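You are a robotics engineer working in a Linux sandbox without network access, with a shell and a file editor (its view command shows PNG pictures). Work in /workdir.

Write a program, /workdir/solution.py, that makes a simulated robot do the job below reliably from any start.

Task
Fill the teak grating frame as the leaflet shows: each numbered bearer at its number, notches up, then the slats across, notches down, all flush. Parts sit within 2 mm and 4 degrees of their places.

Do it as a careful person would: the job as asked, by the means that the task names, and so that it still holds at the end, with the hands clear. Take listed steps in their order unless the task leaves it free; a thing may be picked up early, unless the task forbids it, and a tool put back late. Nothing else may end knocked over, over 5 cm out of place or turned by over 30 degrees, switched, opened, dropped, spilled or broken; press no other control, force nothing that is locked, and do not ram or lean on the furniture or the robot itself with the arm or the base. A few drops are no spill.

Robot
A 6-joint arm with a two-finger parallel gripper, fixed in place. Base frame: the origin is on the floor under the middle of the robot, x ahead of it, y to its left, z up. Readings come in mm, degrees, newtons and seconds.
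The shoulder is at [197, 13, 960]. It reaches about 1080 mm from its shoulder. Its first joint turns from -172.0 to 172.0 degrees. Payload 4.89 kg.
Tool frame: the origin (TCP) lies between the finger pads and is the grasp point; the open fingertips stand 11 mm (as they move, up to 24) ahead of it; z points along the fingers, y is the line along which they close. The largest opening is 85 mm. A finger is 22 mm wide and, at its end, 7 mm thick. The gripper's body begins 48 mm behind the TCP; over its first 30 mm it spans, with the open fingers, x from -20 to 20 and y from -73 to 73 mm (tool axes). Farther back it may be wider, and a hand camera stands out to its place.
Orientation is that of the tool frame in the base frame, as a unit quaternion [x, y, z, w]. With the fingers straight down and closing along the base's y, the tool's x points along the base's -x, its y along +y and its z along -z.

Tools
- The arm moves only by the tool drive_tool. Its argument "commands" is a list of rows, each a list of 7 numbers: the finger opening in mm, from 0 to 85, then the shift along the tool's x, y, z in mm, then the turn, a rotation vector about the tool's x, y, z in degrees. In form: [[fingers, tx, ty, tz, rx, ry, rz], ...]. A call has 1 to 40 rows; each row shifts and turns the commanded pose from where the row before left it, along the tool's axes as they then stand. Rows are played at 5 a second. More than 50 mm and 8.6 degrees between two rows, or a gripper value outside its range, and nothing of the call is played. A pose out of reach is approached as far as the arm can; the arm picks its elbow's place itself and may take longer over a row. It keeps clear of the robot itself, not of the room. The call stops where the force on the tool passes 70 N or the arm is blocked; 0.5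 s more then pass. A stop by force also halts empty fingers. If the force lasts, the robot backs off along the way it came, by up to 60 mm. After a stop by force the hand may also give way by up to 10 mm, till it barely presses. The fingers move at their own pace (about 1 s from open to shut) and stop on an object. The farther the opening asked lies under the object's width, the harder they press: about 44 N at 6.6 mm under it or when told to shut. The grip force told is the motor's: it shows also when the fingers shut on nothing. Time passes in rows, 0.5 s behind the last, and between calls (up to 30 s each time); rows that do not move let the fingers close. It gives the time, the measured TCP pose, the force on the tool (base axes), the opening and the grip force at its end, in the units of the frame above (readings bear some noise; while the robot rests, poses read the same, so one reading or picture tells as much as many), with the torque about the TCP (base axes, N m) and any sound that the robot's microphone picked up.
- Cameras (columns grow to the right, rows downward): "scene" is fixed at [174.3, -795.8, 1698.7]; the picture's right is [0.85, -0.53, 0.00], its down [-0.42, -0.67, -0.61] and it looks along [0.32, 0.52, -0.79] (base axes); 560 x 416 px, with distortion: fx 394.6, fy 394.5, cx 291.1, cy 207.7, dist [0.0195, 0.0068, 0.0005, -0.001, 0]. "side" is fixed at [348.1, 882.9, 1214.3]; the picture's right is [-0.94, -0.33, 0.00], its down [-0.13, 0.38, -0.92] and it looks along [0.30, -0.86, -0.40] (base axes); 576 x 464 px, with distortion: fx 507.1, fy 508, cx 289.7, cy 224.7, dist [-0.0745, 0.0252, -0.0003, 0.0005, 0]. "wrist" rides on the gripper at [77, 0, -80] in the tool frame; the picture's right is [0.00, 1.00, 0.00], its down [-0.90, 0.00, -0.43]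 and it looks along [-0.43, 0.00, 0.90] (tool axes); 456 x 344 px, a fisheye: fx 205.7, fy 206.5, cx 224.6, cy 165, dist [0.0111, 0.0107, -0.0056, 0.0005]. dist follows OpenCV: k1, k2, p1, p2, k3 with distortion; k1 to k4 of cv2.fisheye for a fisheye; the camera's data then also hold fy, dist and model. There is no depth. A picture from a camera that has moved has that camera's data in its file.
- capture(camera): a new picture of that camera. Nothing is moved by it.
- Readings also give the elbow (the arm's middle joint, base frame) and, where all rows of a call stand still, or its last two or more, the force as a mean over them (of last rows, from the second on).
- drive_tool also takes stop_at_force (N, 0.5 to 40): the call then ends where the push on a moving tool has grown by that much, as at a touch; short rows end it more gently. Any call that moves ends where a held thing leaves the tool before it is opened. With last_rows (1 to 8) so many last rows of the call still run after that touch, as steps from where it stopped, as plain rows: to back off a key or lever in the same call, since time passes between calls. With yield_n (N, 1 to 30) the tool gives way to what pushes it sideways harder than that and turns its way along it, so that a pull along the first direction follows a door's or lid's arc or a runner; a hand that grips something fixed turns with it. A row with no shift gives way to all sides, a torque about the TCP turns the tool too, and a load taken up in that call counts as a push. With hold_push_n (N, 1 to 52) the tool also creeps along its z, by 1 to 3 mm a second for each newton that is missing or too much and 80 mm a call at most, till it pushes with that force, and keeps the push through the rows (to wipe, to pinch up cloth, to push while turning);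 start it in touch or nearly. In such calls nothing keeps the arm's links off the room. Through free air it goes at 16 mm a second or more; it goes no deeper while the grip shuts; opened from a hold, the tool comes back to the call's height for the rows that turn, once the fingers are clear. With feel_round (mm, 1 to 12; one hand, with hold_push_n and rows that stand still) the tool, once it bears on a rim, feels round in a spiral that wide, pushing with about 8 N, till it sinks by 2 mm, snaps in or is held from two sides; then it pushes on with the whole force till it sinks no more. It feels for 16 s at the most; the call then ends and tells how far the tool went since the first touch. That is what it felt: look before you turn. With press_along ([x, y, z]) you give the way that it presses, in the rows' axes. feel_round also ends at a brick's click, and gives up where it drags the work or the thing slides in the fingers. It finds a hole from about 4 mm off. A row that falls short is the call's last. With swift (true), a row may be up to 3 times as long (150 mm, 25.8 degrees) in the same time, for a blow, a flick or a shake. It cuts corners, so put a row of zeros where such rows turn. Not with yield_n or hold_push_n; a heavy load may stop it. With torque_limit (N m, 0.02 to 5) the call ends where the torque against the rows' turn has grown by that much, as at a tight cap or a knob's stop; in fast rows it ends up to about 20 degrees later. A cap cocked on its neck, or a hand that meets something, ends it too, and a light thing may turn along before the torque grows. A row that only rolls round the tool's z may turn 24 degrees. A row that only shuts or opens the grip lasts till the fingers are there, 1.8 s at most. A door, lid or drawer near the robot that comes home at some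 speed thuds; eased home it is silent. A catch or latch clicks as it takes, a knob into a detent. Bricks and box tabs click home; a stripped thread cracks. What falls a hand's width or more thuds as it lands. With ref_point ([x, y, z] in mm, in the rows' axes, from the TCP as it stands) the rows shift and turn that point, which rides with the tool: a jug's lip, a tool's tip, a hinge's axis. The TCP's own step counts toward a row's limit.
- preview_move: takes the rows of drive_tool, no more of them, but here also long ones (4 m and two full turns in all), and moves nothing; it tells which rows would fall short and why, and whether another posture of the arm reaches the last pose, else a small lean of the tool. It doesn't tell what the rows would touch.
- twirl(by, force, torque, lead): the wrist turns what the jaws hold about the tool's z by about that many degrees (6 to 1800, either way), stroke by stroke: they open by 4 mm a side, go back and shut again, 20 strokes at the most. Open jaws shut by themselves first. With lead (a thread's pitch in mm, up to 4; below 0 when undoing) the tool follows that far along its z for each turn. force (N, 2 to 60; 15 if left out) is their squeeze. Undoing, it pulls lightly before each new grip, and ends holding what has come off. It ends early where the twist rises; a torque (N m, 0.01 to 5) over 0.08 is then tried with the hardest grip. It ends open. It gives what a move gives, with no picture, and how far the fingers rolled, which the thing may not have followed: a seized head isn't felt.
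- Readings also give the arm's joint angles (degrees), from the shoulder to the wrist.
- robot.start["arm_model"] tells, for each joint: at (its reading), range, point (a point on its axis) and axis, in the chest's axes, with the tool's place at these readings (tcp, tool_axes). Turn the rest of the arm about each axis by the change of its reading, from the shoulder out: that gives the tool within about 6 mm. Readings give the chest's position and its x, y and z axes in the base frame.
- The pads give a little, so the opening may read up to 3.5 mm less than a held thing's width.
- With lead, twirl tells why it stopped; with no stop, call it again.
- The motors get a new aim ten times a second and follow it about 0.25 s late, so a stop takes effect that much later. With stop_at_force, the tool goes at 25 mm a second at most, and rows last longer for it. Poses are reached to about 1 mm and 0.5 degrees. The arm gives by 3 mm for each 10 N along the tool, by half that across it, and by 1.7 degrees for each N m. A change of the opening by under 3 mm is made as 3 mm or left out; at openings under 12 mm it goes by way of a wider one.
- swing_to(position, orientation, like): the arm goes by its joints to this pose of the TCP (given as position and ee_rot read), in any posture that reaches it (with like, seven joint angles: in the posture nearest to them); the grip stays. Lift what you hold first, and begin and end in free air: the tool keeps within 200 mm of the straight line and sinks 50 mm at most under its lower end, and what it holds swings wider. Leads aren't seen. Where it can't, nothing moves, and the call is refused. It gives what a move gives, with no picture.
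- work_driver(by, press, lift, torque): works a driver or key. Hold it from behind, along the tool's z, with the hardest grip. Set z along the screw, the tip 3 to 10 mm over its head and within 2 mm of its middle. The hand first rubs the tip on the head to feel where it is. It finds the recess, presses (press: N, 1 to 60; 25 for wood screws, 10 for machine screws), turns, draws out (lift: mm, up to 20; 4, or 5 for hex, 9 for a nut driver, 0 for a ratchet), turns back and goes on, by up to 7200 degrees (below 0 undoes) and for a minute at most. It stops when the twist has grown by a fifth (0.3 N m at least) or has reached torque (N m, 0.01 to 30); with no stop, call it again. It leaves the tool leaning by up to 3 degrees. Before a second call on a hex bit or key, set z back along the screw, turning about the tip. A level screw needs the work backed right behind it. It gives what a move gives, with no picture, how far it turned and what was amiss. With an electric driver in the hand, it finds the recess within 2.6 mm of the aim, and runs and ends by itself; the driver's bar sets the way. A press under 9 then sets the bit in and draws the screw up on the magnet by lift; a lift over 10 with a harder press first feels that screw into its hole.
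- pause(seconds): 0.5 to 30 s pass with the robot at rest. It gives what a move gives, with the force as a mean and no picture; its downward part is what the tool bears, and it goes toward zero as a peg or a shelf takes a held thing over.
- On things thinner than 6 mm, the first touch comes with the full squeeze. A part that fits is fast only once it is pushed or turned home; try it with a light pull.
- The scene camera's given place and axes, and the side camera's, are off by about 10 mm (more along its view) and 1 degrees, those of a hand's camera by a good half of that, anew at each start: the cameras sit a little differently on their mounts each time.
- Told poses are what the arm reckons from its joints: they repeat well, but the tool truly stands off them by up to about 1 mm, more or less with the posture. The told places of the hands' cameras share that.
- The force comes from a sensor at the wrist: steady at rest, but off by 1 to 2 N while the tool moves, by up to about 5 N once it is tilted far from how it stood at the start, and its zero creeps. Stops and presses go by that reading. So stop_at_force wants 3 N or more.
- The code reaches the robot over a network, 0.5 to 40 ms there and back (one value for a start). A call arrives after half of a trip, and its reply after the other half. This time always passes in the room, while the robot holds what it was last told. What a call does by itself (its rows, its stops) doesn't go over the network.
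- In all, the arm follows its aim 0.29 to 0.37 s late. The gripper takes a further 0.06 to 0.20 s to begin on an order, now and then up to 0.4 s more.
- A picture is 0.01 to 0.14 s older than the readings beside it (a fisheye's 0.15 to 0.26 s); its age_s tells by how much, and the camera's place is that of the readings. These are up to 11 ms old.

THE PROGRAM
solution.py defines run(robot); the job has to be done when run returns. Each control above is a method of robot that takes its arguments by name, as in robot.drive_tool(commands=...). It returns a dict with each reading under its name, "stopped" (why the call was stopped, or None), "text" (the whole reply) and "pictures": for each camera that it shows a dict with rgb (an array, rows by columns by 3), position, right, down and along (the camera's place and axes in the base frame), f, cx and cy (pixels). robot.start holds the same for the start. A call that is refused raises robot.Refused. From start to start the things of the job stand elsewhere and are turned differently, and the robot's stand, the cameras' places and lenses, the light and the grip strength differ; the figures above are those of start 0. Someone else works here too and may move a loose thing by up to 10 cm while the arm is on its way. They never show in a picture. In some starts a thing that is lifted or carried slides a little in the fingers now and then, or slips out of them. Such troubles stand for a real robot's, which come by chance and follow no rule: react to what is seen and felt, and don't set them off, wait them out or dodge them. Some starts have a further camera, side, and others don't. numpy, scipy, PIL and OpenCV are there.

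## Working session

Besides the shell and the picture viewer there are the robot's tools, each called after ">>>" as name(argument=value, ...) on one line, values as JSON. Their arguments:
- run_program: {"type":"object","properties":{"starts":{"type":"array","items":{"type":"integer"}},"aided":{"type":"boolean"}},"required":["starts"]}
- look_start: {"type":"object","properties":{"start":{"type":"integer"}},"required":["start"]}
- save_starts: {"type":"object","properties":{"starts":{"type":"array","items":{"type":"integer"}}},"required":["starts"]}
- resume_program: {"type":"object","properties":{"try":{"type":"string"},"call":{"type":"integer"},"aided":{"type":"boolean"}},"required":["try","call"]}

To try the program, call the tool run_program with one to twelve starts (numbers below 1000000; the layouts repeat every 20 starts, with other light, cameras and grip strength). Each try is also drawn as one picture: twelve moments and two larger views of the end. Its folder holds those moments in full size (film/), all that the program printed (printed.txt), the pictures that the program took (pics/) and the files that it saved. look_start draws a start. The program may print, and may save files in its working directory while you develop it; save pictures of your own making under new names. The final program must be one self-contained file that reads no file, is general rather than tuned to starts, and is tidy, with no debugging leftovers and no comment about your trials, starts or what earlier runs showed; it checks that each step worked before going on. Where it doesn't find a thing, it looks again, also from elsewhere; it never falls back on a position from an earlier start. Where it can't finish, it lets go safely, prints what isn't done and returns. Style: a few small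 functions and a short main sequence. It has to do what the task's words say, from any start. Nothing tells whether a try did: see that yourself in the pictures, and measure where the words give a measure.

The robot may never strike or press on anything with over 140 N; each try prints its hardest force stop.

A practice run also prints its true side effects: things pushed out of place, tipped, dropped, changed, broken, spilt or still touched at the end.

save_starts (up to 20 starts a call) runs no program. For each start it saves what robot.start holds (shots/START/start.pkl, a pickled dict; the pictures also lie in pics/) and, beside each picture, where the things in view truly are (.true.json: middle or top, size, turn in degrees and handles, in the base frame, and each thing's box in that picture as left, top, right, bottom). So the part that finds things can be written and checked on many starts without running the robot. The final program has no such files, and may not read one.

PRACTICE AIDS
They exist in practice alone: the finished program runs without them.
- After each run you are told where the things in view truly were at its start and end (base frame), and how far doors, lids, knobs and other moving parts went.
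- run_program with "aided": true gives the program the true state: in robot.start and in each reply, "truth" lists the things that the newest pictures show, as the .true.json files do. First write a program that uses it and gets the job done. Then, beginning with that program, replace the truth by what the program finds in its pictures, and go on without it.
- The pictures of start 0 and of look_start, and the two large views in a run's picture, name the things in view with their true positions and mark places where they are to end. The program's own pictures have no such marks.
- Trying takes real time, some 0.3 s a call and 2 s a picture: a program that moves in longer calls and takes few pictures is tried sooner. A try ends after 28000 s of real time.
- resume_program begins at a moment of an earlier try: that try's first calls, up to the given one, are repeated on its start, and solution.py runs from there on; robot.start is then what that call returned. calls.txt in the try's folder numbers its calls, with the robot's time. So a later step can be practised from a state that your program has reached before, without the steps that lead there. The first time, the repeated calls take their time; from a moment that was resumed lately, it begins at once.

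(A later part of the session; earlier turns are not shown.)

View /tmp/d.png

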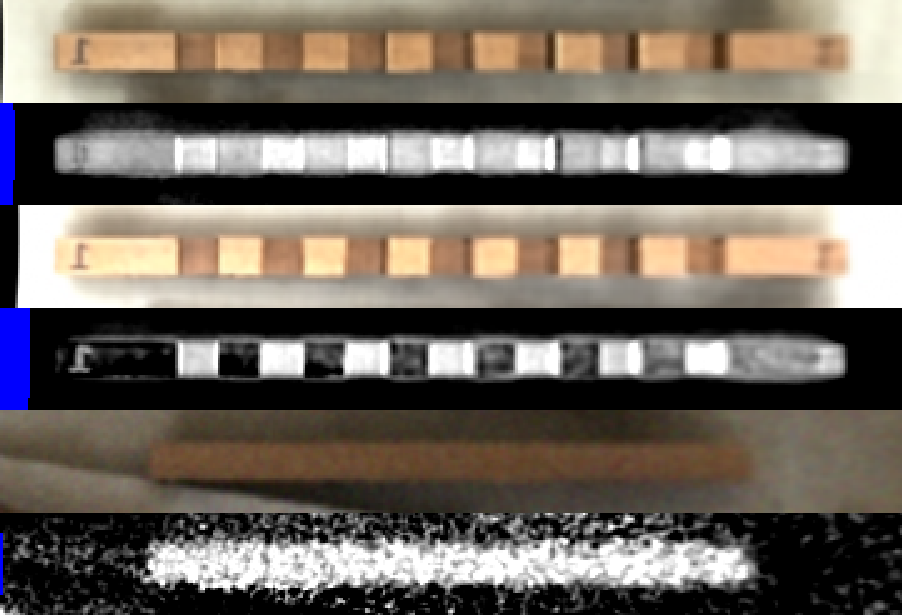

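```bash
cd /workdir && ls && wc -l final.py solution.py && diff final.py solution.py; cat final.py
```

```text
chk.py
crop.py
drop.py
ed.py
exp.py
final.py
final_v030.py
final_v033.py
final_v042.py
geo.pkl
geo.py
hands.pkl
lib.py
main.py
main_v1.py
main_v2.py
main_v3.py
main_v4.py
main_v5.py
mk.py
mkres.py
off.py
off2.py
off3.py
pics
runs
sheet.py
shots
solution.py
st.py
start0
stress.py
stresslib.py
t.py
t1.py
t10.py
t11.py
t12.py
t13.py
t2.py
t3.py
t4.py
t5.py
t6.py
t7.py
t8.py
t9.py
tips.py
tr.py
trace.py
v
  972 final.py
  970 solution.py
 1942 total
29d28
< PALM = 46.0                     # the gripper's body begins just over this height above the TCP
216c215
<     `pale` is the redness of the bare bench in this light, and what is under `dark` shows no colour."""
---
>     and `pale` is the redness of the bare bench in this light."""
224,225c223
<         bench = upper[upper[..., 1] >= np.median(upper[..., 1])]
<         self.pale, self.dark = np.percentile(redness(bench), 30), min(40, 0.2 * np.median(bench[:, 1]))
---
>         self.pale = np.percentile(redness(upper)[upper[..., 1] > np.median(upper[..., 1])], 30)
249c247
<                    & (eye[2] + slope[..., 1] * (-20 - eye[0]) < PALM))
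---
>                    & (eye[2] + slope[..., 1] * (20 - eye[0]) < 42))
260c258
<         return np.where(self.sees(points) & (rgb.max(axis=-1) > self.dark), value, np.nan)
---
>         return np.where(self.sees(points) & (rgb.max(axis=-1) > 40), value, np.nan)
"""Fill the teak grating frame: bearers 1 to 6, then the seven slats from left to right.

The wrist camera finds the frame and the bars; a bearer's number follows from its length.
Each bar is picked, measured in the hand, worked into its seat and felt to be flush.

Lengths are in mm, angles in degrees. A pose is [x, y, z, yaw]. The hand points straight
down; its own frame has the TCP as origin, z up and the camera on the -x side.
"""
from contextlib import suppress
from dataclasses import dataclass

import cv2
import numpy as np
from scipy.spatial.transform import Rotation

# The kit. The frame's x runs from its long rail to its short one, and its z = 0 is its top.
PITCH, WIDTH, HEIGHT, SLOT, TONGUE = 34.0, 15.0, 18.0, 16.6, 10.0
INNER_X, INNER_Y, TAPER, RAIL, GAP_X = 111.6, 138.8, 0.15, 28.1, -100.0
FRAME_HEIGHT, BOARD_X, BOARD_Y = 27.0, 170.0, 205.0
SLAT_LENGTH = 241.8
BEARER_LENGTHS = 319.5 - 2 * TAPER * PITCH * np.arange(6)

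# The workplace and the arm.
WORK_AREA = 195, 690            # half sizes of the clear bench round the frame's middle
WORK_HEIGHT = 765               # guess at the frame's top, for the first look only
STRETCH = 805.0                 # usable length from shoulder to wrist
WRIST = 100.0, 127.0, 242.0     # the TCP lies so far out, aside and down from the wrist
TIP = 24.0                      # the nearly shut fingertips stand this far under the TCP
PALM = 46.0                     # the gripper's body begins just over this height above the TCP
NARROW = 23.0                   # opening that fits round one bar and between its neighbours
CARRY = 24.0                    # step for each row with a bar in the hand
LEAN = 40.0                     # a bar stood on its edge at this angle goes over at a nudge
FLIP = Rotation.from_euler("y", 180, degrees=True)      # from the hand's axes to the tool's


class Trouble(Exception):
    """The job cannot go on."""


class Slipped(Trouble):
    """The held bar has left the fingers."""


class Blocked(Trouble):
    """The arm was stopped where nothing should have been in its way."""


# ---------------------------------------------------------------- geometry

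def turn(yaw):
    c, s = np.cos(np.radians(yaw)), np.sin(np.radians(yaw))
    return np.array([[c, -s, 0], [s, c, 0], [0, 0, 1]])


def compose(pose, local):
    """The pose `local`, given in the axes of `pose`, in the axes that `pose` is given in."""
    return np.r_[pose[:3] + turn(pose[3]) @ local[:3], pose[3] + local[3]]


def inverse(pose):
    return np.r_[-turn(-pose[3]) @ pose[:3], -pose[3]]


def points_from(pose, points):
    """Points given in the axes of a pose, in the axes that the pose is given in."""
    return points @ turn(pose[3]).T + pose[:3]


def points_in(pose, points):
    """Points as they lie in the axes of a pose."""
    return (points - pose[:3]) @ turn(pose[3])


def grid(half_x, half_y, cell):
    """A level grid of points round the origin."""
    x, y = np.meshgrid(np.arange(-half_x, half_x + 1, cell), np.arange(-half_y, half_y + 1, cell), indexing="ij")
    return np.stack([x, y, 0.0 * x], -1)


def box_distance(points, pose, half_x, half_y):
    """How far points lie outside a rectangle, as seen from above."""
    local = abs(points_in(pose, points))
    return np.maximum(local[..., 0] - half_x, local[..., 1] - half_y)


# ---------------------------------------------------------------- the arm

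class Arm:
    def __init__(self, robot):
        self.robot, self.reading, self.opening = robot, robot.start, 85.0
        self.base = np.add(robot.start["chest position"], robot.start["arm_model"]["point"][0])

    @property
    def tool(self):
        return Rotation.from_quat(self.reading["ee_rot"])

    @property
    def pose(self):
        ahead = (self.tool * FLIP).apply([1, 0, 0])
        return np.r_[self.reading["position"], np.degrees(np.arctan2(ahead[1], ahead[0]))]

    def within_reach(self, pose):
        """The pose, drawn in toward the arm's base as far as the upright hand needs."""
        offset = pose[:3] - self.base
        limit = np.hypot(np.sqrt(STRETCH ** 2 - (offset[2] + WRIST[2]) ** 2) + WRIST[0], WRIST[1])
        return pose - np.r_[offset[:2] * max(0, 1 - limit / np.hypot(*offset[:2])), 0, 0]

    def reaches(self, pose):
        return np.allclose(self.within_reach(pose), pose)

    def drive(self, rows, **guard):
        """Play the rows and come to rest; False where the guard ended them."""
        rows = [[self.opening, *map(float, row)] for row in [*rows, np.zeros(6)]]
        for first in range(0, len(rows), 40):
            self.reading = self.robot.drive_tool(commands=rows[first:first + 40], **guard)
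            stopped = self.reading["stopped"]
            if stopped and "left the tool" in stopped:
                raise Slipped("a bar left the fingers")
            if stopped and not guard:
                raise Blocked("the arm was " + stopped)
            if stopped:
                return False
        return True

    def rest(self):
        self.drive([np.zeros(6)])

    def move(self, *poses, step=40.0, lean=0.0, recline=0.0):
        """Go in straight lines through the poses, the hand leaning to its left and reclining backward."""
        place, axes, rows = self.pose[:3], self.tool, []
        for pose in map(self.within_reach, poses):
            shift = pose[:3] - place
            aim = Rotation.from_euler("xyz", [-lean, -recline, pose[3]], degrees=True) * FLIP
            spin = (axes.inv() * aim).as_rotvec(degrees=True)
            count = int(max(np.linalg.norm(shift) / step, np.linalg.norm(spin) / (step / 5))) + 1
            for _ in range(count):
                rows.append(np.r_[axes.inv().apply(shift), spin] / count)
                axes = axes * Rotation.from_rotvec(spin / count, degrees=True)
            place = pose[:3]
        self.drive(rows)

    def shift(self, way, step, **guard):
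        """Go this way, given in the base's axes, without turning."""
        count = int(np.linalg.norm(way) / step) + 1
        return self.drive([np.r_[self.tool.inv().apply(way), 0, 0, 0] / count] * count, **guard)

    def settle(self, pose, tolerance=0.45):
        """Reach a pose closely, with a run-up because joints stick over tiny steps."""
        for _ in range(4):
            self.move(pose + [2, 2, 3, 1], pose)
            error = self.pose - pose
            if np.hypot(*error[:2]) < tolerance and abs((error[3] + 180) % 360 - 180) < tolerance / 3:
                return

    def rise(self, z):
        if z > self.pose[2]:
            self.move(np.r_[self.pose[:2], z, self.pose[3]], step=25)

    def lower(self, z, force=4.0, step=2.0):
        """Go straight down to z; False where something was met on the way."""
        return self.shift([0, 0, z - self.pose[2]], step, stop_at_force=force)

    def pull(self):
        """Lift what was just gripped a little; False where it holds fast."""
        return self.shift([0, 0, 20], 2.5, stop_at_force=20)

    def wiggle(self, size):
        """Shift and turn to and fro about the present pose while pressing down lightly."""
        phase = np.linspace(0, 2 * np.pi, 25)[:, None]
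        path = size * np.sin(phase * [2, 1, 0, 0, 0, 3]) * [1, 0.7, 0, 0, 0, 0.5]
        self.drive(np.diff(path, axis=0), hold_push_n=3)

    def fingers(self, opening):
        self.opening = opening
        self.rest()

    def grip(self):
        """Shut the fingers; the width of what they hold."""
        self.fingers(0.0)
        return self.reading["width"]

    def pinch(self):
        """Grip step by step, so that the fingers do not snap against a bar that may be wedged."""
        for opening in range(int(self.opening) - 4, int(WIDTH) - 3, -4):
            self.fingers(opening)
        return self.grip()

    def release(self):
        self.fingers(min(85.0, self.reading["width"] + 5))

    def release_sweeping(self, way):
        """Let go in the middle of a sideways sweep, so that the trailing finger nudges the bar."""
        row = [*map(float, self.tool.inv().apply(way) / 8), 0, 0, 0]
        self.opening = self.reading["width"] + 3.3
        self.reading = self.robot.drive_tool(commands=[[0, *row]] * 2 + [[self.opening, *row]] * 6)

    def touch(self, above, lowest):
        """Feel downward from there with the shut fingertips; the height of what they meet, or None."""
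        self.rise(above[2] + TIP)
        self.opening = 0.0
        self.move(above + [0, 0, TIP, 0])
        if self.lower(lowest + TIP):
            return None
        self.shift([0, 0, -2], 1.1)
        return self.pose[2] - TIP


# ---------------------------------------------------------------- pictures

def redness(rgb):
    return np.log((np.maximum(rgb[..., 0], 0) + 8) / (np.maximum(rgb[..., 1], 0) + 8))


class View:
    """A wrist picture. `fix` (turn and shift in the camera's axes) corrects the told mounting,
    `pale` is the redness of the bare bench in this light, and what is under `dark` shows no colour."""

    def __init__(self, picture, hand, opening, fix):
        self.lens, self.hand, self.opening, self.fix = picture, hand, opening, fix
        self.place = np.array(picture["position"], float)
        self.axes = Rotation.from_matrix(np.array([picture[k] for k in ("right", "down", "along")]).T)
        self.rgb = cv2.GaussianBlur(picture["rgb"].astype(np.float32), (0, 0), 0.6)
        upper = self.rgb[:len(self.rgb) * 2 // 3]
        bench = upper[upper[..., 1] >= np.median(upper[..., 1])]
        self.pale, self.dark = np.percentile(redness(bench), 30), min(40, 0.2 * np.median(bench[:, 1]))

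    def centre(self):
        return self.place + self.axes.apply(self.fix[3:])

    def project(self, points):
        axes = self.axes * Rotation.from_rotvec(self.fix[:3], degrees=True)
        ray = (points - self.centre()) @ axes.as_matrix()
        radius = np.hypot(ray[..., 0], ray[..., 1]) + 1e-9
        angle = np.arctan2(radius, ray[..., 2])
        scale = angle * np.polyval([*self.lens["dist"][::-1], 1], angle ** 2) / radius
        return (ray[..., :2] * scale[..., None] * [self.lens["f"], self.lens["fy"]]
                + [self.lens["cx"], self.lens["cy"]])

    def sees(self, points):
        """Which points lie inside the picture and show before or between the fingers."""
        u, v = np.moveaxis(self.project(points), -1, 0)
        rows, columns = self.rgb.shape[:2]
        inside = (np.hypot(u - self.lens["cx"], v - self.lens["cy"]) < 0.48 * columns) & (v > 3) & (v < rows - 4)
        eye = points_in(self.hand, self.centre())
        ray = points_in(self.hand, points) - eye
        slope = ray[..., 1:] / np.maximum(ray[..., :1], 1e-6)
        before = eye[2] + slope[..., 1] * (-14 - eye[0]) < -TIP - 2
        between = ((abs(eye[1] + slope[..., 0] * (12 - eye[0])) < self.opening / 2 - 1.5)
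                   & (eye[2] + slope[..., 1] * (-20 - eye[0]) < PALM))
        return inside & (before | between)

    def sample(self, pixels):
        pixels = pixels.astype(np.float32)
        return cv2.remap(self.rgb, pixels[..., 0], pixels[..., 1], cv2.INTER_CUBIC)

    def teak(self, points):
        """How teak-coloured a grid of points looks, from 0 to 1; NaN where it is not seen."""
        rgb = self.sample(self.project(points))
        value = np.clip((redness(rgb) - self.pale - 0.08) / 0.22, 0, 1)
        return np.where(self.sees(points) & (rgb.max(axis=-1) > self.dark), value, np.nan)


class Match:
    """Where a view shows the given edges, each sought within `reach` pixels across itself."""

    def __init__(self, view, edges, reach):
        points, normals = edges[:, :3], edges[:, 3:]
        pixel = view.project(points)
        along = view.project(points + np.cross([0, 0, 0.5], normals)) - pixel
        along /= np.linalg.norm(along, axis=1, keepdims=True)
        across = along[:, ::-1] * [-1, 1]
        scale = ((view.project(points + normals) - pixel) * across).sum(1)
        across *= np.sign(scale)[:, None]
        steps = np.arange(-reach - 1, reach + 1.1, 0.25)
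        line = pixel[:, None] + steps[:, None] * across[:, None]
        profiles = sum(view.sample(line + k * along[:, None]) for k in (-1, 0, 1)) / 3
        offset, contrast = self.sharpest(profiles, steps, reach)
        # An upright face that shows as a thin strip blurs into its own upper edge.
        face = ((view.project(points - [0, 0, HEIGHT / 2]) - pixel) * across).sum(1)
        self.visible = view.sees(points) & (abs(scale) > 0.3) & ((face < 0.2) | (face > 3))
        self.found = self.visible & (contrast > 5)
        self.view, self.across, self.pixel = view, across, pixel + offset[:, None] * across

    @staticmethod
    def sharpest(profiles, steps, reach):
        """Place and strength of the strongest change of colour near the middle of each profile."""
        contrast, steps = np.linalg.norm(profiles[:, 4:] - profiles[:, :-4], axis=2), steps[3:-3]
        left, middle, right = contrast[:, :-2], contrast[:, 1:-1], contrast[:, 2:]
        peaks = middle * (middle >= left) * (middle > right)
        best = np.arange(len(peaks)), np.argmax(peaks * np.exp(-0.5 * (steps / reach) ** 2), axis=1)
        bend = np.minimum(left[best] - 2 * middle[best] + right[best], -1e-6)
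        return steps[best[1]] + 0.125 * (left[best] - right[best]) / bend, peaks[best]

    def errors(self, edges):
        return ((self.view.project(edges[:, :3]) - self.pixel) * self.across).sum(1)

    def support(self, edges):
        """The share of the visible edges that the picture bears out."""
        return (self.found & (abs(self.errors(edges)) < 1)).sum() / max(self.visible.sum(), 1)
< truncated lines 374-715 >
...HS):
            seats[f"bearer {i + 1}"] = Bar(self.over_frame(PITCH * (i - 2.5), 0, 0, 90), length)
        for i in range(7):
            seats[f"slat {i + 1}"] = Bar(self.over_frame(0, PITCH * (3 - i), 0), SLAT_LENGTH)
        self.empty = list(seats.values())
        return seats

    # Finding a loose bar

    def survey(self, ahead=0):
        """Find the loose bars on both sides of the frame."""
        views = [self.look_from(self.over_frame(ahead, y, 290)) for y in (560, 410, 260, -260, -410, -560)]
        self.loose = find_bars(views, self.frame, self.frame, 480, 800)

    def inspect(self, guess):
        """Look from above at a place where a bar was seen; the bar that lies there right way up, or None."""
        view = self.look_from(compose(guess.pose, np.array([-10, 0, 170, 0])))

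        def near(bar):
            return guess.distance(bar.pose[:3]) < 110

        kept = [bar for bar in self.loose if bar is not guess and (not near(bar) or bar.shows_in(view))]
        seen = [bar for bar in find_bars([view], self.frame, guess.pose, 270, 270)
                if near(bar) and not bar.tip_needed(view) and all(old.distance(bar.pose[:3]) > 4 for old in kept)]
        self.loose = kept + seen
        return next((bar for bar in seen if np.linalg.norm((bar.pose - guess.pose)[:2]) < 15), None)

    def locate(self, seat):
        """The loose bar for this seat, as just seen from above, or None."""
        def misfit(bar):
            return abs(bar.length - seat.length) // (4.5 if seat.is_bearer else 7), abs(bar.pose[1] - self.frame[1])

        for ahead in None, 0, 60, -60:
            if ahead is not None:
                self.survey(ahead)
            tried = []
            for _ in range(4):
                guess = min((bar for bar in self.loose if bar not in tried), key=misfit, default=None)
                if guess is None or (ahead is None and misfit(guess)[0] > 0):
                    break
                bar = self.inspect(guess)
                if bar and misfit(bar)[0] == 0:
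                    bar.length = seat.length
                    return bar
                tried.append(bar)
        return None

    # Picking up and setting down

    def room(self, points, bar=None, over_board=False):
        """The least distance from the points to the other bars and to the frame or its board."""
        half = (INNER_X + RAIL + 25, INNER_Y + RAIL + 22) if over_board else (BOARD_X, BOARD_Y)
        gaps = [other.distance(points) for other in self.loose if other is not bar]
        return np.min(gaps + [box_distance(points, self.frame, *half)])

    def plan_grip(self, bar):
        """Where the bar is to sit in the hand, as near its middle as room and reach allow, or None."""
        if bar.is_bearer:
            places, best, depths = PITCH * np.arange(-3.5, 4), 10, (15, 8)
        else:
            places, best, depths = np.arange(-109, 110, 17.0), 29, (5.5,)
        places = [*places, bar.length / 2 - 12, 12 - bar.length / 2]
        for x in sorted(places, key=lambda x: abs(x - best) + 100 * (not bar.handy(x))):
            for depth in depths:
                fingers = grid(12, 12, 4) * [1, (NARROW / 2 + 7 + depth / 5) / 12, 1]
                for y in 0, 2, -2:
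                    grip = np.array([x, y, depth - TIP, 0])
                    hand = compose(bar.pose, inverse(grip))
                    room = self.room(points_from(hand, fingers), bar, over_board=depth < 9)
                    if room > 1.5 and self.arm.reaches(hand + [0, 0, 25, 0]):
                        return grip
        return None

    def note_held(self, bar):
        """Note the bar as gripped: the fingers have centred it and turned it their way."""
        self.held = Bar(compose(inverse(self.arm.pose), bar.pose) * [1, 0, 1, 0], bar.length)

    def take(self, bar, grip):
        """Pick the bar up; False where it does not lie as it did."""
        arm = self.arm
        self.loose.remove(bar)
        arm.opening = NARROW
        arm.move(compose(bar.pose, inverse(grip)) + [0, 0, 25, 0])
        view = self.look()
        if not (bar.fit_to(view, 0.01, (5, 3, 2)) and bar.shows_in(view)):
            return False
        target = compose(bar.pose, inverse(grip))
        arm.settle(target + [0, 0, grip[2] + TIP + 3, 0], 0.6)
        arm.lower(target[2], force=6, step=3)
        if arm.pose[2] > target[2] + 2 or abs(arm.grip() - WIDTH) > 1.5:
            arm.fingers(NARROW)
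            return False
        self.note_held(bar)
        arm.rise(self.frame[2] + 20 + HEIGHT - grip[2])
        return True

    def free_spot(self, tip):
        """A pose of the hand from which the held bar can be laid, or tipped, on the bench."""
        outline = grid(self.held.length / 2 + 10, 44 if tip else 8, 8) + [0, 15 * tip, 0]
        lean = np.radians(LEAN * tip)
        wrist_shifts = np.zeros(4), WRIST[2] * np.array([0, np.sin(lean), np.cos(lean) - 1, 0])

        def merit(spot):
            hand = compose(spot, inverse(self.held.pose))
            reached = all(self.arm.reaches(compose(hand, way) + [0, 0, 85, 0]) for way in wrist_shifts)
            return reached, min(18, self.room(points_from(spot, outline)))

        sides = (1, -1) if self.held.is_bearer else (-1, 1)
        spots = [self.over_frame(0, y * side, HEIGHT - FRAME_HEIGHT) for side in sides for y in range(230, 600, 4)]
        return compose(max(spots, key=merit), inverse(self.held.pose))

    def set_down(self, tip=0):
        """Lay the held bar on the bench, tipping it over to its left (1) or right (-1) on the way."""
        arm = self.arm
        above = self.free_spot(tip)
        above[2] = arm.pose[2]
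        arm.move(above, step=CARRY)
        arm.move(arm.pose, step=CARRY, lean=LEAN * tip)
        arm.lower(self.bench + TIP, force=10)
        if tip:
            aside = turn(above[3])[:, 1] * tip
            arm.release_sweeping(24 * aside)
            arm.shift(25 * aside + [0, 0, 35], 5)
        else:
            arm.release()

    # Seating a bar

    def hover_pose(self, seat):
        """Where to measure the held bar over its seat. A slat's end hardly shows against the teak
        rail, so it is brought into line with the gap between the rail and the first bearer."""
        pose = compose(seat.pose, inverse(self.held.pose))
        pose[2] = self.arm.pose[2]
        if seat.is_bearer:
            return pose
        eye, end = points_from(pose, np.array([self.mounts[-1][0], self.held.along(-seat.length / 2)[:3]]))
        behind = points_in(self.frame, eye + (end - eye) * (self.frame[2] - eye[2]) / (end[2] - eye[2]))
        return compose(pose, np.array([GAP_X - behind[0], 0, 0, 0]))

    def check_hand(self):
        """Measure how the bar sits in the fingers now; it may have slid."""
        view = self.look_at_hand()
        if self.arm.reading["width"] < WIDTH - 5:
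            raise Slipped("a bar left the fingers")
        shape = self.held.edges()
        slope = np.outer(shape[:, 0] / 100, [0, 0, 1, 0, 0, 0])
        numbers, _ = fit([view], lambda numbers: placed(shape + numbers[4] * slope, numbers[:4]),
                         np.r_[self.held.pose, 0], [5, 3, 2, 3, 2], (5, 3, 2, 1.5))
        return numbers[:4]

    def insert(self, seat):
        """Carry the held bar to the seat and work it in; False where it is still in the hand."""
        arm, hover = self.arm, self.hover_pose(seat)
        arm.move(np.r_[self.frame[0], arm.pose[1:]], hover, step=CARRY)
        for _ in range(2):
            target = compose(seat.pose, inverse(self.check_hand()))
            arm.settle(target + [0, 0, HEIGHT + 6, 0])
            # Beside a slat the fingertips come down on the bearers before it is flush.
            goal = target[2] if seat.is_bearer else self.frame[2] + TIP
            arm.lower(goal + 0.7, step=1.5)
            for size in 0, 1.2, 1.6, 2.0, 2.5:
                if size:
                    arm.wiggle(size)
                if arm.pose[2] < goal + 1.7 + size / 2:
                    arm.release()
                    return True
            arm.rise(hover[2])
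            arm.move(hover, step=CARRY)
        return False

    def note_if_flush(self, seat, top):
        """Count the seat as filled where the bar in it was felt flush with the frame."""
        flush = top is not None and abs(top - self.frame[2]) < 1.2
        if flush:
            self.empty.remove(seat)
            self.filled.append(seat)
        return flush

    def seat_bar(self, seat):
        """One go at a seat; False where a bar ended somewhere else and has to be looked for."""
        wanted = self.locate(seat)
        if wanted is None:
            return False
        # Where the fingers have no room, a neighbour is laid aside first.
        for bar in sorted(self.loose, key=lambda bar: wanted.distance(bar.pose[:3]))[:3]:
            grip = self.plan_grip(bar)
            if grip is not None:
                break
        else:
            raise Trouble("a bar cannot be reached")
        if not self.take(bar, grip):
            return False
        if bar is wanted and bar.handy(grip[0]) and self.insert(seat):
            return self.note_if_flush(seat, self.arm.touch(seat.pose + [0, 0, 15, 0], self.frame[2] - 4))
        self.set_down()
        return False

    # A bar that fell, was moved or was laid aside

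    def track(self, length):
        """Find the stray bar, first near the hand, and look straight down on it: the bar and the view."""
        hand = np.r_[self.arm.pose[:2], self.frame[2], self.arm.pose[3]]
        for pose in [hand] + [self.over_frame(0, y, 0) for y in (0, 300, -300, 520, -520)]:
            for height in 240, 160, 120:
                view = self.look_from(pose + [0, 0, height, 0])
                pose = spot_stray(view, self.frame, self.loose + self.filled, Bar(pose, length))
                if pose is None:
                    break
            else:
                return Bar(pose, length), view
        raise Trouble("a bar was not found")

    def feel(self, place):
        return self.arm.touch(np.r_[place[:2], self.frame[2] + 40, place[3]], self.bench + 8)

    def grab(self, bar, depth):
        """Take the stray bar from just over it; False where the fingers find no room or no bar."""
        arm, top = self.arm, bar.pose[2]
        opening = 45 if top - depth > self.frame[2] else NARROW + 5
        arm.rise(top + TIP + 10)
        arm.fingers(opening)
        arm.lower(top + TIP - depth, force=6)
        if arm.pose[2] > top + TIP - 3 or not WIDTH - 3 < arm.pinch() < HEIGHT + 7:
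            arm.fingers(opening)
            return False
        self.note_held(bar)
        if not arm.pull():
            arm.fingers(opening)
            return False
        arm.rise(self.frame[2] + TIP + 65)
        return True

    def pry(self, seat):
        """Pinch a slat that is stuck aslant with the fingers' corners, between two bearers, and lay it on top."""
        arm = self.arm
        arm.rise(seat.pose[2] + TIP + 20)
        arm.opening = 33.0
        arm.move(seat.along(-7) + [0, 0, TIP + 20, 0], recline=30)
        arm.lower(seat.pose[2] + TIP - 8)
        if arm.pinch() > WIDTH - 3 and arm.pull():
            arm.shift(turn(seat.pose[3]) @ [PITCH / 2, 0, 0], 5)
            arm.lower(seat.pose[2] + TIP)
        arm.fingers(33.0)
        arm.shift([0, 0, 25], 10)

    def seat_under(self, bar):
        """The empty seat of its own size along which the bar lies, or None."""
        ends = np.array([bar.along(-60)[:3], bar.along(60)[:3]])
        return next((seat for seat in self.empty if seat.length == bar.length and seat.distance(ends).max() < 3), None)

    def move_to_bench(self, bar, places, tip):
        """Try to lay the stray bar on the free bench, gripping it elsewhere after repeated misses."""
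        top = self.feel(places[self.misses % len(places)]) if self.misses > 1 else bar.pose[2]
        self.misses += 1
        if top is not None and self.grab(Bar(np.r_[bar.pose[:2], top, bar.pose[3]], bar.length), 7 if tip else 14):
            self.set_down(tip)
            self.misses = 0

    def retrieve(self, length):
        """One step with the stray bar; True once it sits in a seat or lies right way up on the bench."""
        bar, view = self.track(length)
        places = [bar.along(x * length) for x in (0, 0, -0.15, 0.15, -0.3, 0.3, -0.44, 0.44)]
        places = [place for place in places if self.arm.reaches(place + [0, 0, TIP + 40, 0])]
        top = self.feel(places[0]) if places else None
        if top is None:
            return False
        bar.pose[2], seat = top, self.seat_under(bar)
        if seat and self.note_if_flush(seat, top):
            return True
        on_bench = top < self.bench + HEIGHT + 1
        tip = bar.tip_needed(view, on_side=top < self.bench + (WIDTH + HEIGHT) / 2) if on_bench else 0
        if on_bench and not tip:
            self.loose.append(bar)
            return True
        if seat and not seat.is_bearer and self.misses and top < self.frame[2] + 10:
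            self.misses = 0
            self.pry(seat)
        else:
            self.move_to_bench(bar, places, tip)
        return False

    # The whole

    def fill(self, seat):
        """Work on till the seat is filled."""
        in_order, knocks = True, 0
        for _ in range(24):
            if seat in self.filled:
                return
            try:
                in_order = self.seat_bar(seat) if in_order else self.retrieve(seat.length)
            except Slipped:
                in_order = False
            except Blocked:
                in_order, knocks = False, knocks + 1
                if knocks > 2:
                    raise
                self.let_go()
        if seat not in self.filled:
            raise Trouble("a bar would not go in")

    def look_over(self):
        """Lift the hand clear and check that the filled seats still hold their bars."""
        view = self.look_from(self.over_frame(30, 0, 200))
        self.filled = [seat for seat in self.filled if seat.shows_in(view)]

    def let_go(self):
        """Put down whatever is still held, where it is, and lift the hand away."""
        arm = self.arm
        with suppress(Trouble, self.robot.Refused):
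            if arm.opening == 0 and arm.reading["width"] > 5:
                with suppress(Slipped):
                    arm.lower(arm.pose[2] - 120)
                arm.release()
            arm.rise(arm.pose[2] + 120)


def run(robot):
    job, seats = Job(robot), {}
    try:
        job.measure_frame()
        seats = job.lay_out_seats()
        job.survey()
        for seat in seats.values():
            job.fill(seat)
        job.look_over()
    except (Trouble, robot.Refused) as trouble:
        print("Stopped:", trouble)
        job.let_go()
    missing = [name for name, seat in seats.items() if seat not in job.filled]
    if missing or not seats:
        print("Not in the frame:", ", ".join(missing) or "all parts")
```

```bash
cd /workdir && sed -n 295,645p final.py
```

```text
        return ((self.view.project(edges[:, :3]) - self.pixel) * self.across).sum(1)

    def support(self, edges):
        """The share of the visible edges that the picture bears out."""
        return (self.found & (abs(self.errors(edges)) < 1)).sum() / max(self.visible.sum(), 1)


def fit(views, model, start, spread, reaches):
    """Adjust the numbers `start`, each known to about `spread`, till the edges model(numbers)
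    lie on those in the views. Gives the numbers and their support in the worst view."""
    numbers = start = np.array(start, float)
    stiffness = np.ones(len(start)) / np.square(spread)

    def errors(values):
        edges = model(values)
        return np.concatenate([match.errors(edges)[match.found] for match in matches])

    for reach in reaches:
        matches = [Match(view, model(numbers), reach) for view in views]
        now = errors(numbers)
        slopes = np.array([(errors(numbers + step) - now) / 0.01 for step in 0.01 * np.eye(len(start))])
        change = np.zeros(len(start))
        for width in np.geomspace(reach, reach / 5, 8):
            weighted = slopes / (1 + ((now + change @ slopes) / width) ** 2)
            change = np.linalg.solve(weighted @ slopes.T + np.diag(stiffness),
                                     stiffness * (start - numbers) - weighted @ now)
        numbers = numbers + change
    return numbers, min(match.support(model(numbers)) for match in matches)


def best_match(picture, points, pattern, yaws):
    """Where pattern(points in its own axes) best fits a map over the grid of points: (score, pose)."""
    cell = points[0, 1, 1] - points[0, 0, 1]
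    half = int(240 / cell)
    patch, best = grid(half * cell, half * cell, cell), (-np.inf, None)
    for yaw in yaws:
        template = pattern(patch @ turn(yaw)).astype(np.float32)
        scores = cv2.matchTemplate(picture.astype(np.float32), template, cv2.TM_CCORR)
        _, score, _, (column, row) = cv2.minMaxLoc(scores)
        if score > best[0]:
            best = score, np.r_[points[row + half, column + half], yaw]
    return best


# ---------------------------------------------------------------- the parts

def edge(start, end, normal, count):
    """Sample points (x, y, z and the outward normal) along the upper edge of an upright face."""
    along = np.linspace([*start, 0], [*end, 0], count + 2)[1:-1]
    return np.hstack([along, np.tile([*normal, 0] / np.hypot(*normal), (count, 1))])


def mirrored(edges, *axes):
    edges = np.vstack(edges)
    for axis in axes:
        edges = np.vstack([edges, edges * np.where(np.arange(6) % 3 == axis, -1, 1)])
    return edges


def placed(edges, pose):
    return np.hstack([points_from(pose, edges[:, :3]), edges[:, 3:] @ turn(pose[3]).T])


def frame_edges():
    """The edges round the empty frame's top, with its slots."""
    half, back, outer = SLOT / 2, INNER_X + TONGUE, INNER_Y + RAIL
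    rails = [edge((INNER_X + RAIL, 0), (INNER_X + RAIL, 75), (1, 0), 8)]
    for y in PITCH * np.arange(3.0):
        rails += [edge((INNER_X, y + half), (INNER_X, y + PITCH - half), (-1, 0), 3)]
    sides = [edge((-135, outer + 135 * TAPER), (135, outer - 135 * TAPER), (TAPER, 1), 25)]
    for y in PITCH * np.arange(-3.0, 4):
        sides += [mirrored([edge((back, y - half), (back, y + half), (-1, 0), 2),
                            edge((INNER_X, y + half), (back, y + half), (0, -1), 2)], 0)]
        ends = [(x, INNER_Y - TAPER * x) for x in (y - PITCH / 2 + half, y + PITCH / 2 - half)]
        sides += [edge(*ends, (-TAPER, -1), 3)]
    for x in PITCH * np.arange(-2.5, 3):
        for side in (-1, 1):
            wall, mouth = x + side * half, INNER_Y - TAPER * (x + side * half)
            sides += [edge((wall, mouth), (wall, mouth + TONGUE), (-side, 0), 2)]
    return np.vstack([mirrored(rails, 0, 1), mirrored(sides, 1)])


def frame_zone(points, margin):
    """Which points, in the frame's axes, lie within the frame's opening grown by the margin."""
    x, y = points[..., 0], points[..., 1]
    return (abs(x) < INNER_X + margin) & (abs(y) < INNER_Y - TAPER * x + margin)


def spot_frame(view):
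    """The frame's rough pose in one view, or None."""
    def pattern(local):
        rails = frame_zone(local, RAIL) & ~frame_zone(local, 0)
        around = frame_zone(local, RAIL + 12) & ~rails & ~frame_zone(local, -40)
        return rails / rails.sum() - around / around.sum()

    x, y, _ = view.centre()
    grids = [grid(600, 600, 4) + [x + 100, y, WORK_HEIGHT + z] for z in (-30, 0, 30)]
    matches = [best_match(np.nan_to_num(view.teak(points) - 0.5), points, pattern, range(-180, 180, 3))
               for points in grids]
    score, pose = max(matches, key=lambda match: match[0])
    return pose if score > 0.45 else None


@dataclass(eq=False)
class Bar:
    """A bearer or a slat, or the seat for one."""
    pose: np.ndarray    # the middle of its top
    length: float

    @property
    def is_bearer(self):
        return self.length > SLAT_LENGTH + 12

    def along(self, x):
        return compose(self.pose, np.array([x, 0, 0, 0]))

    def distance(self, points):
        return box_distance(points, self.pose, self.length / 2, WIDTH / 2)

    def handy(self, x):
        """Whether it can be seen and seated well with its middle so far ahead of the TCP."""
        return abs(x) < 60 if self.is_bearer else 5 < x < 70

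    def edges(self):
        """The edges round its top, in its own axes; a bearer's top has the notches."""
        end, side = self.length / 2, WIDTH / 2
        edges = [edge((end, 0), (end, side), (1, 0), 3)]
        if not self.is_bearer:
            return mirrored(edges + [edge((0, side), (end, side), (0, 1), 20)], 0, 1)
        starts = PITCH * np.arange(4) + SLOT / 2
        for start, stop in zip(starts, [*starts[1:] - SLOT, end]):
            edges += [edge((start, side), (stop, side), (0, 1), int((stop - start) / 4)),
                      edge((start, 0), (start, side), (-1, 0), 1)]
            if stop < end:
                edges += [edge((stop, 0), (stop, side), (1, 0), 1)]
        return mirrored(edges, 0, 1)

    def fit_to(self, view, length_spread, reaches):
        """Correct the lying bar's pose and length by the view; False where it is not there."""
        shape = self.edges()
        ends = abs(shape[:, 0]) > self.length / 2 - 0.01

        def model(numbers):
            edges = shape.copy()
            edges[ends, 0] *= numbers[4] / self.length
            return placed(edges, numbers[:4])

        spread = [10, 10, 0.01, 5, length_spread]
        numbers, support = fit([view], model, np.r_[self.pose, self.length], spread, reaches)
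        if support < 0.6:
            return False
        self.pose, self.length = numbers[:4], numbers[4]
        return True

    def teak_in(self, view, half_width):
        return view.teak(points_from(self.pose, grid(self.length / 2 - 5, half_width, 2)))

    def shows_in(self, view):
        """Whether there is teak all along it, as far as the view shows it."""
        return ((self.teak_in(view, 5) < 0.2).mean(axis=1) > 0.8).sum() < 3

    def stands_out_in(self, view):
        """Whether it is about as teak-coloured as anything beside it, which a shadow is not."""
        lines = np.nan_to_num(self.teak_in(view, 25)).mean(axis=0)
        return lines[10:16].mean() > 0.55 * lines.max()

    def tip_needed(self, view, on_side=False):
        """Which way the lying bar has to be tipped, by where its notches show: left (1), right (-1) or 0."""
        colours = view.sample(view.project(points_from(self.pose, grid(2.5 * PITCH, 4, 1))))
        shade = np.log(np.maximum(colours, 8))
        wave = np.exp(2j * np.pi * np.arange(len(shade)) / PITCH) / len(shade)
        ripple = abs(np.einsum("xyc,x->yc", shade - shade.mean(axis=0), wave)).mean(axis=1)
        if on_side:
            return 1 if (ripple[-2:].sum() > ripple[:2].sum()) != self.is_bearer else -1
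        return int((np.median(ripple) > 0.06) != self.is_bearer)


def strips(points, cell):
    """Split a patch of teak into straight strips of a bar's width: (middle, yaw, length)."""
    pattern = np.r_[[-1] * 6, [1] * 15, [-1] * 6]
    while len(points) * cell ** 2 > 0.5 * SLAT_LENGTH * WIDTH:
        best = 0, 0, 0
        for yaw in np.arange(-90, 90, 1.0):
            across = points @ turn(yaw)[:2, 1]
            low = across.min() - 30
            counts = np.bincount((across - low + 0.5).astype(int), minlength=len(pattern))
            scores = np.convolve(counts, pattern, "same")
            best = max(best, (scores.max(), yaw, low + scores.argmax()))
        score, yaw, middle = best
        if score * cell ** 2 < 0.3 * SLAT_LENGTH * WIDTH:
            return
        along, across = (points @ turn(yaw)[:2, :2] - [0, middle]).T
        ordered = np.sort(along[abs(across) < 5])
        first, last = max(np.split(ordered, np.flatnonzero(np.diff(ordered) > 8) + 1), key=len)[[0, -1]]
        yield turn(yaw)[:2, :2] @ [(first + last) / 2, middle], yaw, last - first + cell
        points = points[(abs(across) > WIDTH / 2 + 2) | (along < first) | (along > last)]


def teak_patches(views, points, frame):
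    """The connected patches of teak outside the frame, each grid point taken from the nearest view."""
    maps = np.array([view.teak(points) for view in views])
    slant = np.array([np.linalg.norm(points - view.centre(), axis=-1) for view in views])
    teak = np.take_along_axis(maps, np.where(np.isnan(maps), np.inf, slant).argmin(0)[None], 0)[0]
    unseen, teak = np.isnan(teak), np.nan_to_num(teak).astype(np.float32)
    mask = teak > np.maximum(0.2, cv2.dilate(cv2.medianBlur(teak, 5), np.ones((7, 7))) / 2)
    mask &= ~frame_zone(points_in(frame, points), RAIL + 8)
    # The walls of the notches can be too dark to show a colour; they must not cut a bar in two.
    bridges = unseen & (cv2.dilate(mask.astype(np.uint8), np.ones((5, 5))) > 0)
    labels = mask * cv2.connectedComponents((mask | bridges).astype(np.uint8))[1]
    return [points[labels == label][:, :2] for label in np.flatnonzero(np.bincount(labels.ravel()) > 500)[1:]]


def find_bars(views, frame, around, half_x, half_y):
    """The bars that lie on the bench within an area round a place."""
    cell, top, bars = 1.5, frame[2] - FRAME_HEIGHT + HEIGHT, []
    points = grid(half_x, half_y, cell) + [*around[:2], top - HEIGHT / 2]
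    for patch in teak_patches(views, points, frame):
        for middle, yaw, length in strips(patch, cell):
            view = min(views, key=lambda view: abs(view.centre()[1] - middle[1]))
            # The strip lies at half height, but it is the top that shows at its ends.
            eye, along = view.centre(), turn(yaw)[:2, 0]
            shrink = HEIGHT / 2 / (eye[2] - top + HEIGHT / 2)
            middle = middle + shrink * ((eye[:2] - middle) @ along) * along
            bar = Bar(np.r_[middle, top, yaw], length * (1 - shrink))
            # A short strip may be a partly hidden bar, but beyond the work area it is the leaflet's print.
            ahead, aside = abs(middle - frame[:2])
            shortest = 120 if ahead < WORK_AREA[0] else SLAT_LENGTH - 15
            plausible = shortest < length < BEARER_LENGTHS[0] + 15 and aside < WORK_AREA[1]
            if plausible and bar.fit_to(view, 10, (2, 1.5)) and bar.stands_out_in(view):
                bars.append(bar)
    return bars


def spot_stray(view, frame, bars, guess):
    """The pose of a strip of teak near the guess that neither frame nor bars account for, or None."""
    points, eye = grid(480, 480, 1.5) + guess.pose[:3], view.centre()

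    def behind(z):
        return eye + (points - eye) * (z - eye[2]) / (guess.pose[2] - eye[2])

    def pattern(local):
        along, across = abs(local[..., 0]) < guess.length / 2, abs(local[..., 1])
        strip, beside = along * np.clip(9.5 - across, 0, 2), along * (abs(across - 16) < 4)
        return np.dstack([strip / strip.sum(), beside / -beside.sum()])

    teak = np.minimum(2.5 * view.teak(points), 1)
    known = np.isnan(teak) | (box_distance(points, frame, *WORK_AREA) > 0)
    for depth in np.linspace(0, HEIGHT, 4):
        local = points_in(frame, behind(frame[2] - depth))
        known |= frame_zone(local, RAIL + 1) & ~frame_zone(local, -1)
        for bar in bars:
            known |= bar.distance(behind(bar.pose[2] - depth)) < 1
    new = np.where(known, 0, teak)
    evidence = np.dstack([new - 0.4 * np.nan_to_num(1 - teak), new])
    score, pose = best_match(evidence, points, pattern, np.arange(-60, 120, 1.0))
    return pose if score > 0.12 else None


# ---------------------------------------------------------------- the job

class Job:
    def __init__(self, robot):
        self.robot, self.arm = robot, Arm(robot)
        self.fix, self.mounts, self.pales = np.zeros(6), [], []
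        self.frame, self.held, self.misses = None, None, 0
        self.loose, self.empty, self.filled = [], [], []

    @property
    def bench(self):
        return self.frame[2] - FRAME_HEIGHT

    def over_frame(self, x, y, z, yaw=0):
        return compose(self.frame, np.array([x, y, z, yaw], float))

    # Looking

    def look(self):
        arm = self.arm
        arm.rest()
        view = View(self.robot.capture(camera="wrist")["pictures"]["wrist"], arm.pose, arm.reading["width"], self.fix)
        to_hand = (arm.tool * FLIP).inv()
        self.mounts.append((to_hand.apply(view.place - arm.pose[:3]), (to_hand * view.axes).as_quat()))
        self.pales.append(view.pale)
        view.pale = np.median(self.pales)
        return view

    def look_from(self, pose):
        """Lift the empty hand, go to the pose with the fingers out of the way and look."""
        arm = self.arm
        arm.rise(self.frame[2] + TIP + 25)
        arm.opening = 85.0
        arm.move(np.r_[arm.pose[:2], max(pose[2], arm.pose[2]), arm.pose[3]], pose)
        return self.look()

    def look_at_hand(self):
        """A view whose coordinates are those of the hand."""
        view = self.look()
        places, axes = zip(*self.mounts)
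        view.place, view.axes, view.hand = np.mean(places, axis=0), Rotation.from_quat(axes).mean(), np.zeros(4)
        return view

    # The frame

    def find_frame(self):
        """Search the bench for the frame; the view from above in which it was made out."""
        arm, high, edges = self.arm, WORK_HEIGHT + 320, frame_edges()
        for x, y in (650, 0), (750, 0), (650, 300), (650, -300), (500, 0):
            arm.rise(high)
            arm.move(np.array([x, y, high, 0]))
            self.frame = spot_frame(self.look())
            if self.frame is None:
                continue
            arm.move(self.over_frame(30, 0, 240))
            view = self.look()
            guesses = [self.frame + [dx, 0, dz, 0] for dx in (0, 8, -8, 16, -16) for dz in range(-36, 37, 12)]
            fits = [fit([view], lambda pose: placed(edges, pose), guess, 30, (9, 6, 4, 3, 2)) for guess in guesses]
            self.frame, support = max(fits, key=lambda result: result[1])
            if support > 0.85:
                return view
        raise Trouble("the frame was not found")

    def measure_frame(self):
        """Feel the frame's height, then measure its pose and the camera's mounting together."""
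        views, edges = [self.find_frame()], frame_edges()
        top = self.arm.touch(self.over_frame(-INNER_X - RAIL / 2 - 4, 0, 40), self.frame[2] - 25)
        if top is None:
            raise Trouble("the frame's top was not felt")
        self.fix[3:] = views[0].axes.inv().apply([0, 0, top - self.frame[2]])
        self.frame[2] = top

        def model(numbers):
            self.fix[:] = numbers[4:]
            return placed(edges, numbers[:4])

        spread = [5, 5, 0.001, 1, 0.5, 0.5, 0.5, 5, 5, 5]
        for spot in ((-30, 70, 80, 0), (-30, -70, 80, 0), (0, 0, 130, -30), (0, 0, 130, 45),
                     (60, 20, 80, 90), (-60, -20, 80, 90), (0, 0, 50, 90), (-29, 0, 55, 0)):
            views.append(self.look_from(self.over_frame(*spot)))
            numbers, support = fit(views, model, np.r_[self.frame, self.fix], spread, (7, 4, 2, 1.5))
            self.frame = numbers[:4]
        if support < 0.6:
            raise Trouble("the frame could not be measured")

    def lay_out_seats(self):
        """The seats by name, in the order in which they are to be filled."""
        seats = {}
        for i, length in enumerate(BEARER_LENGTHS):
            seats[f"bearer {i + 1}"] = Bar(self.over_frame(PITCH * (i - 2.5), 0, 0, 90), length)
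        for i in range(7):
            seats[f"slat {i + 1}"] = Bar(self.over_frame(0, PITCH * (3 - i), 0), SLAT_LENGTH)
        self.empty = list(seats.values())
```

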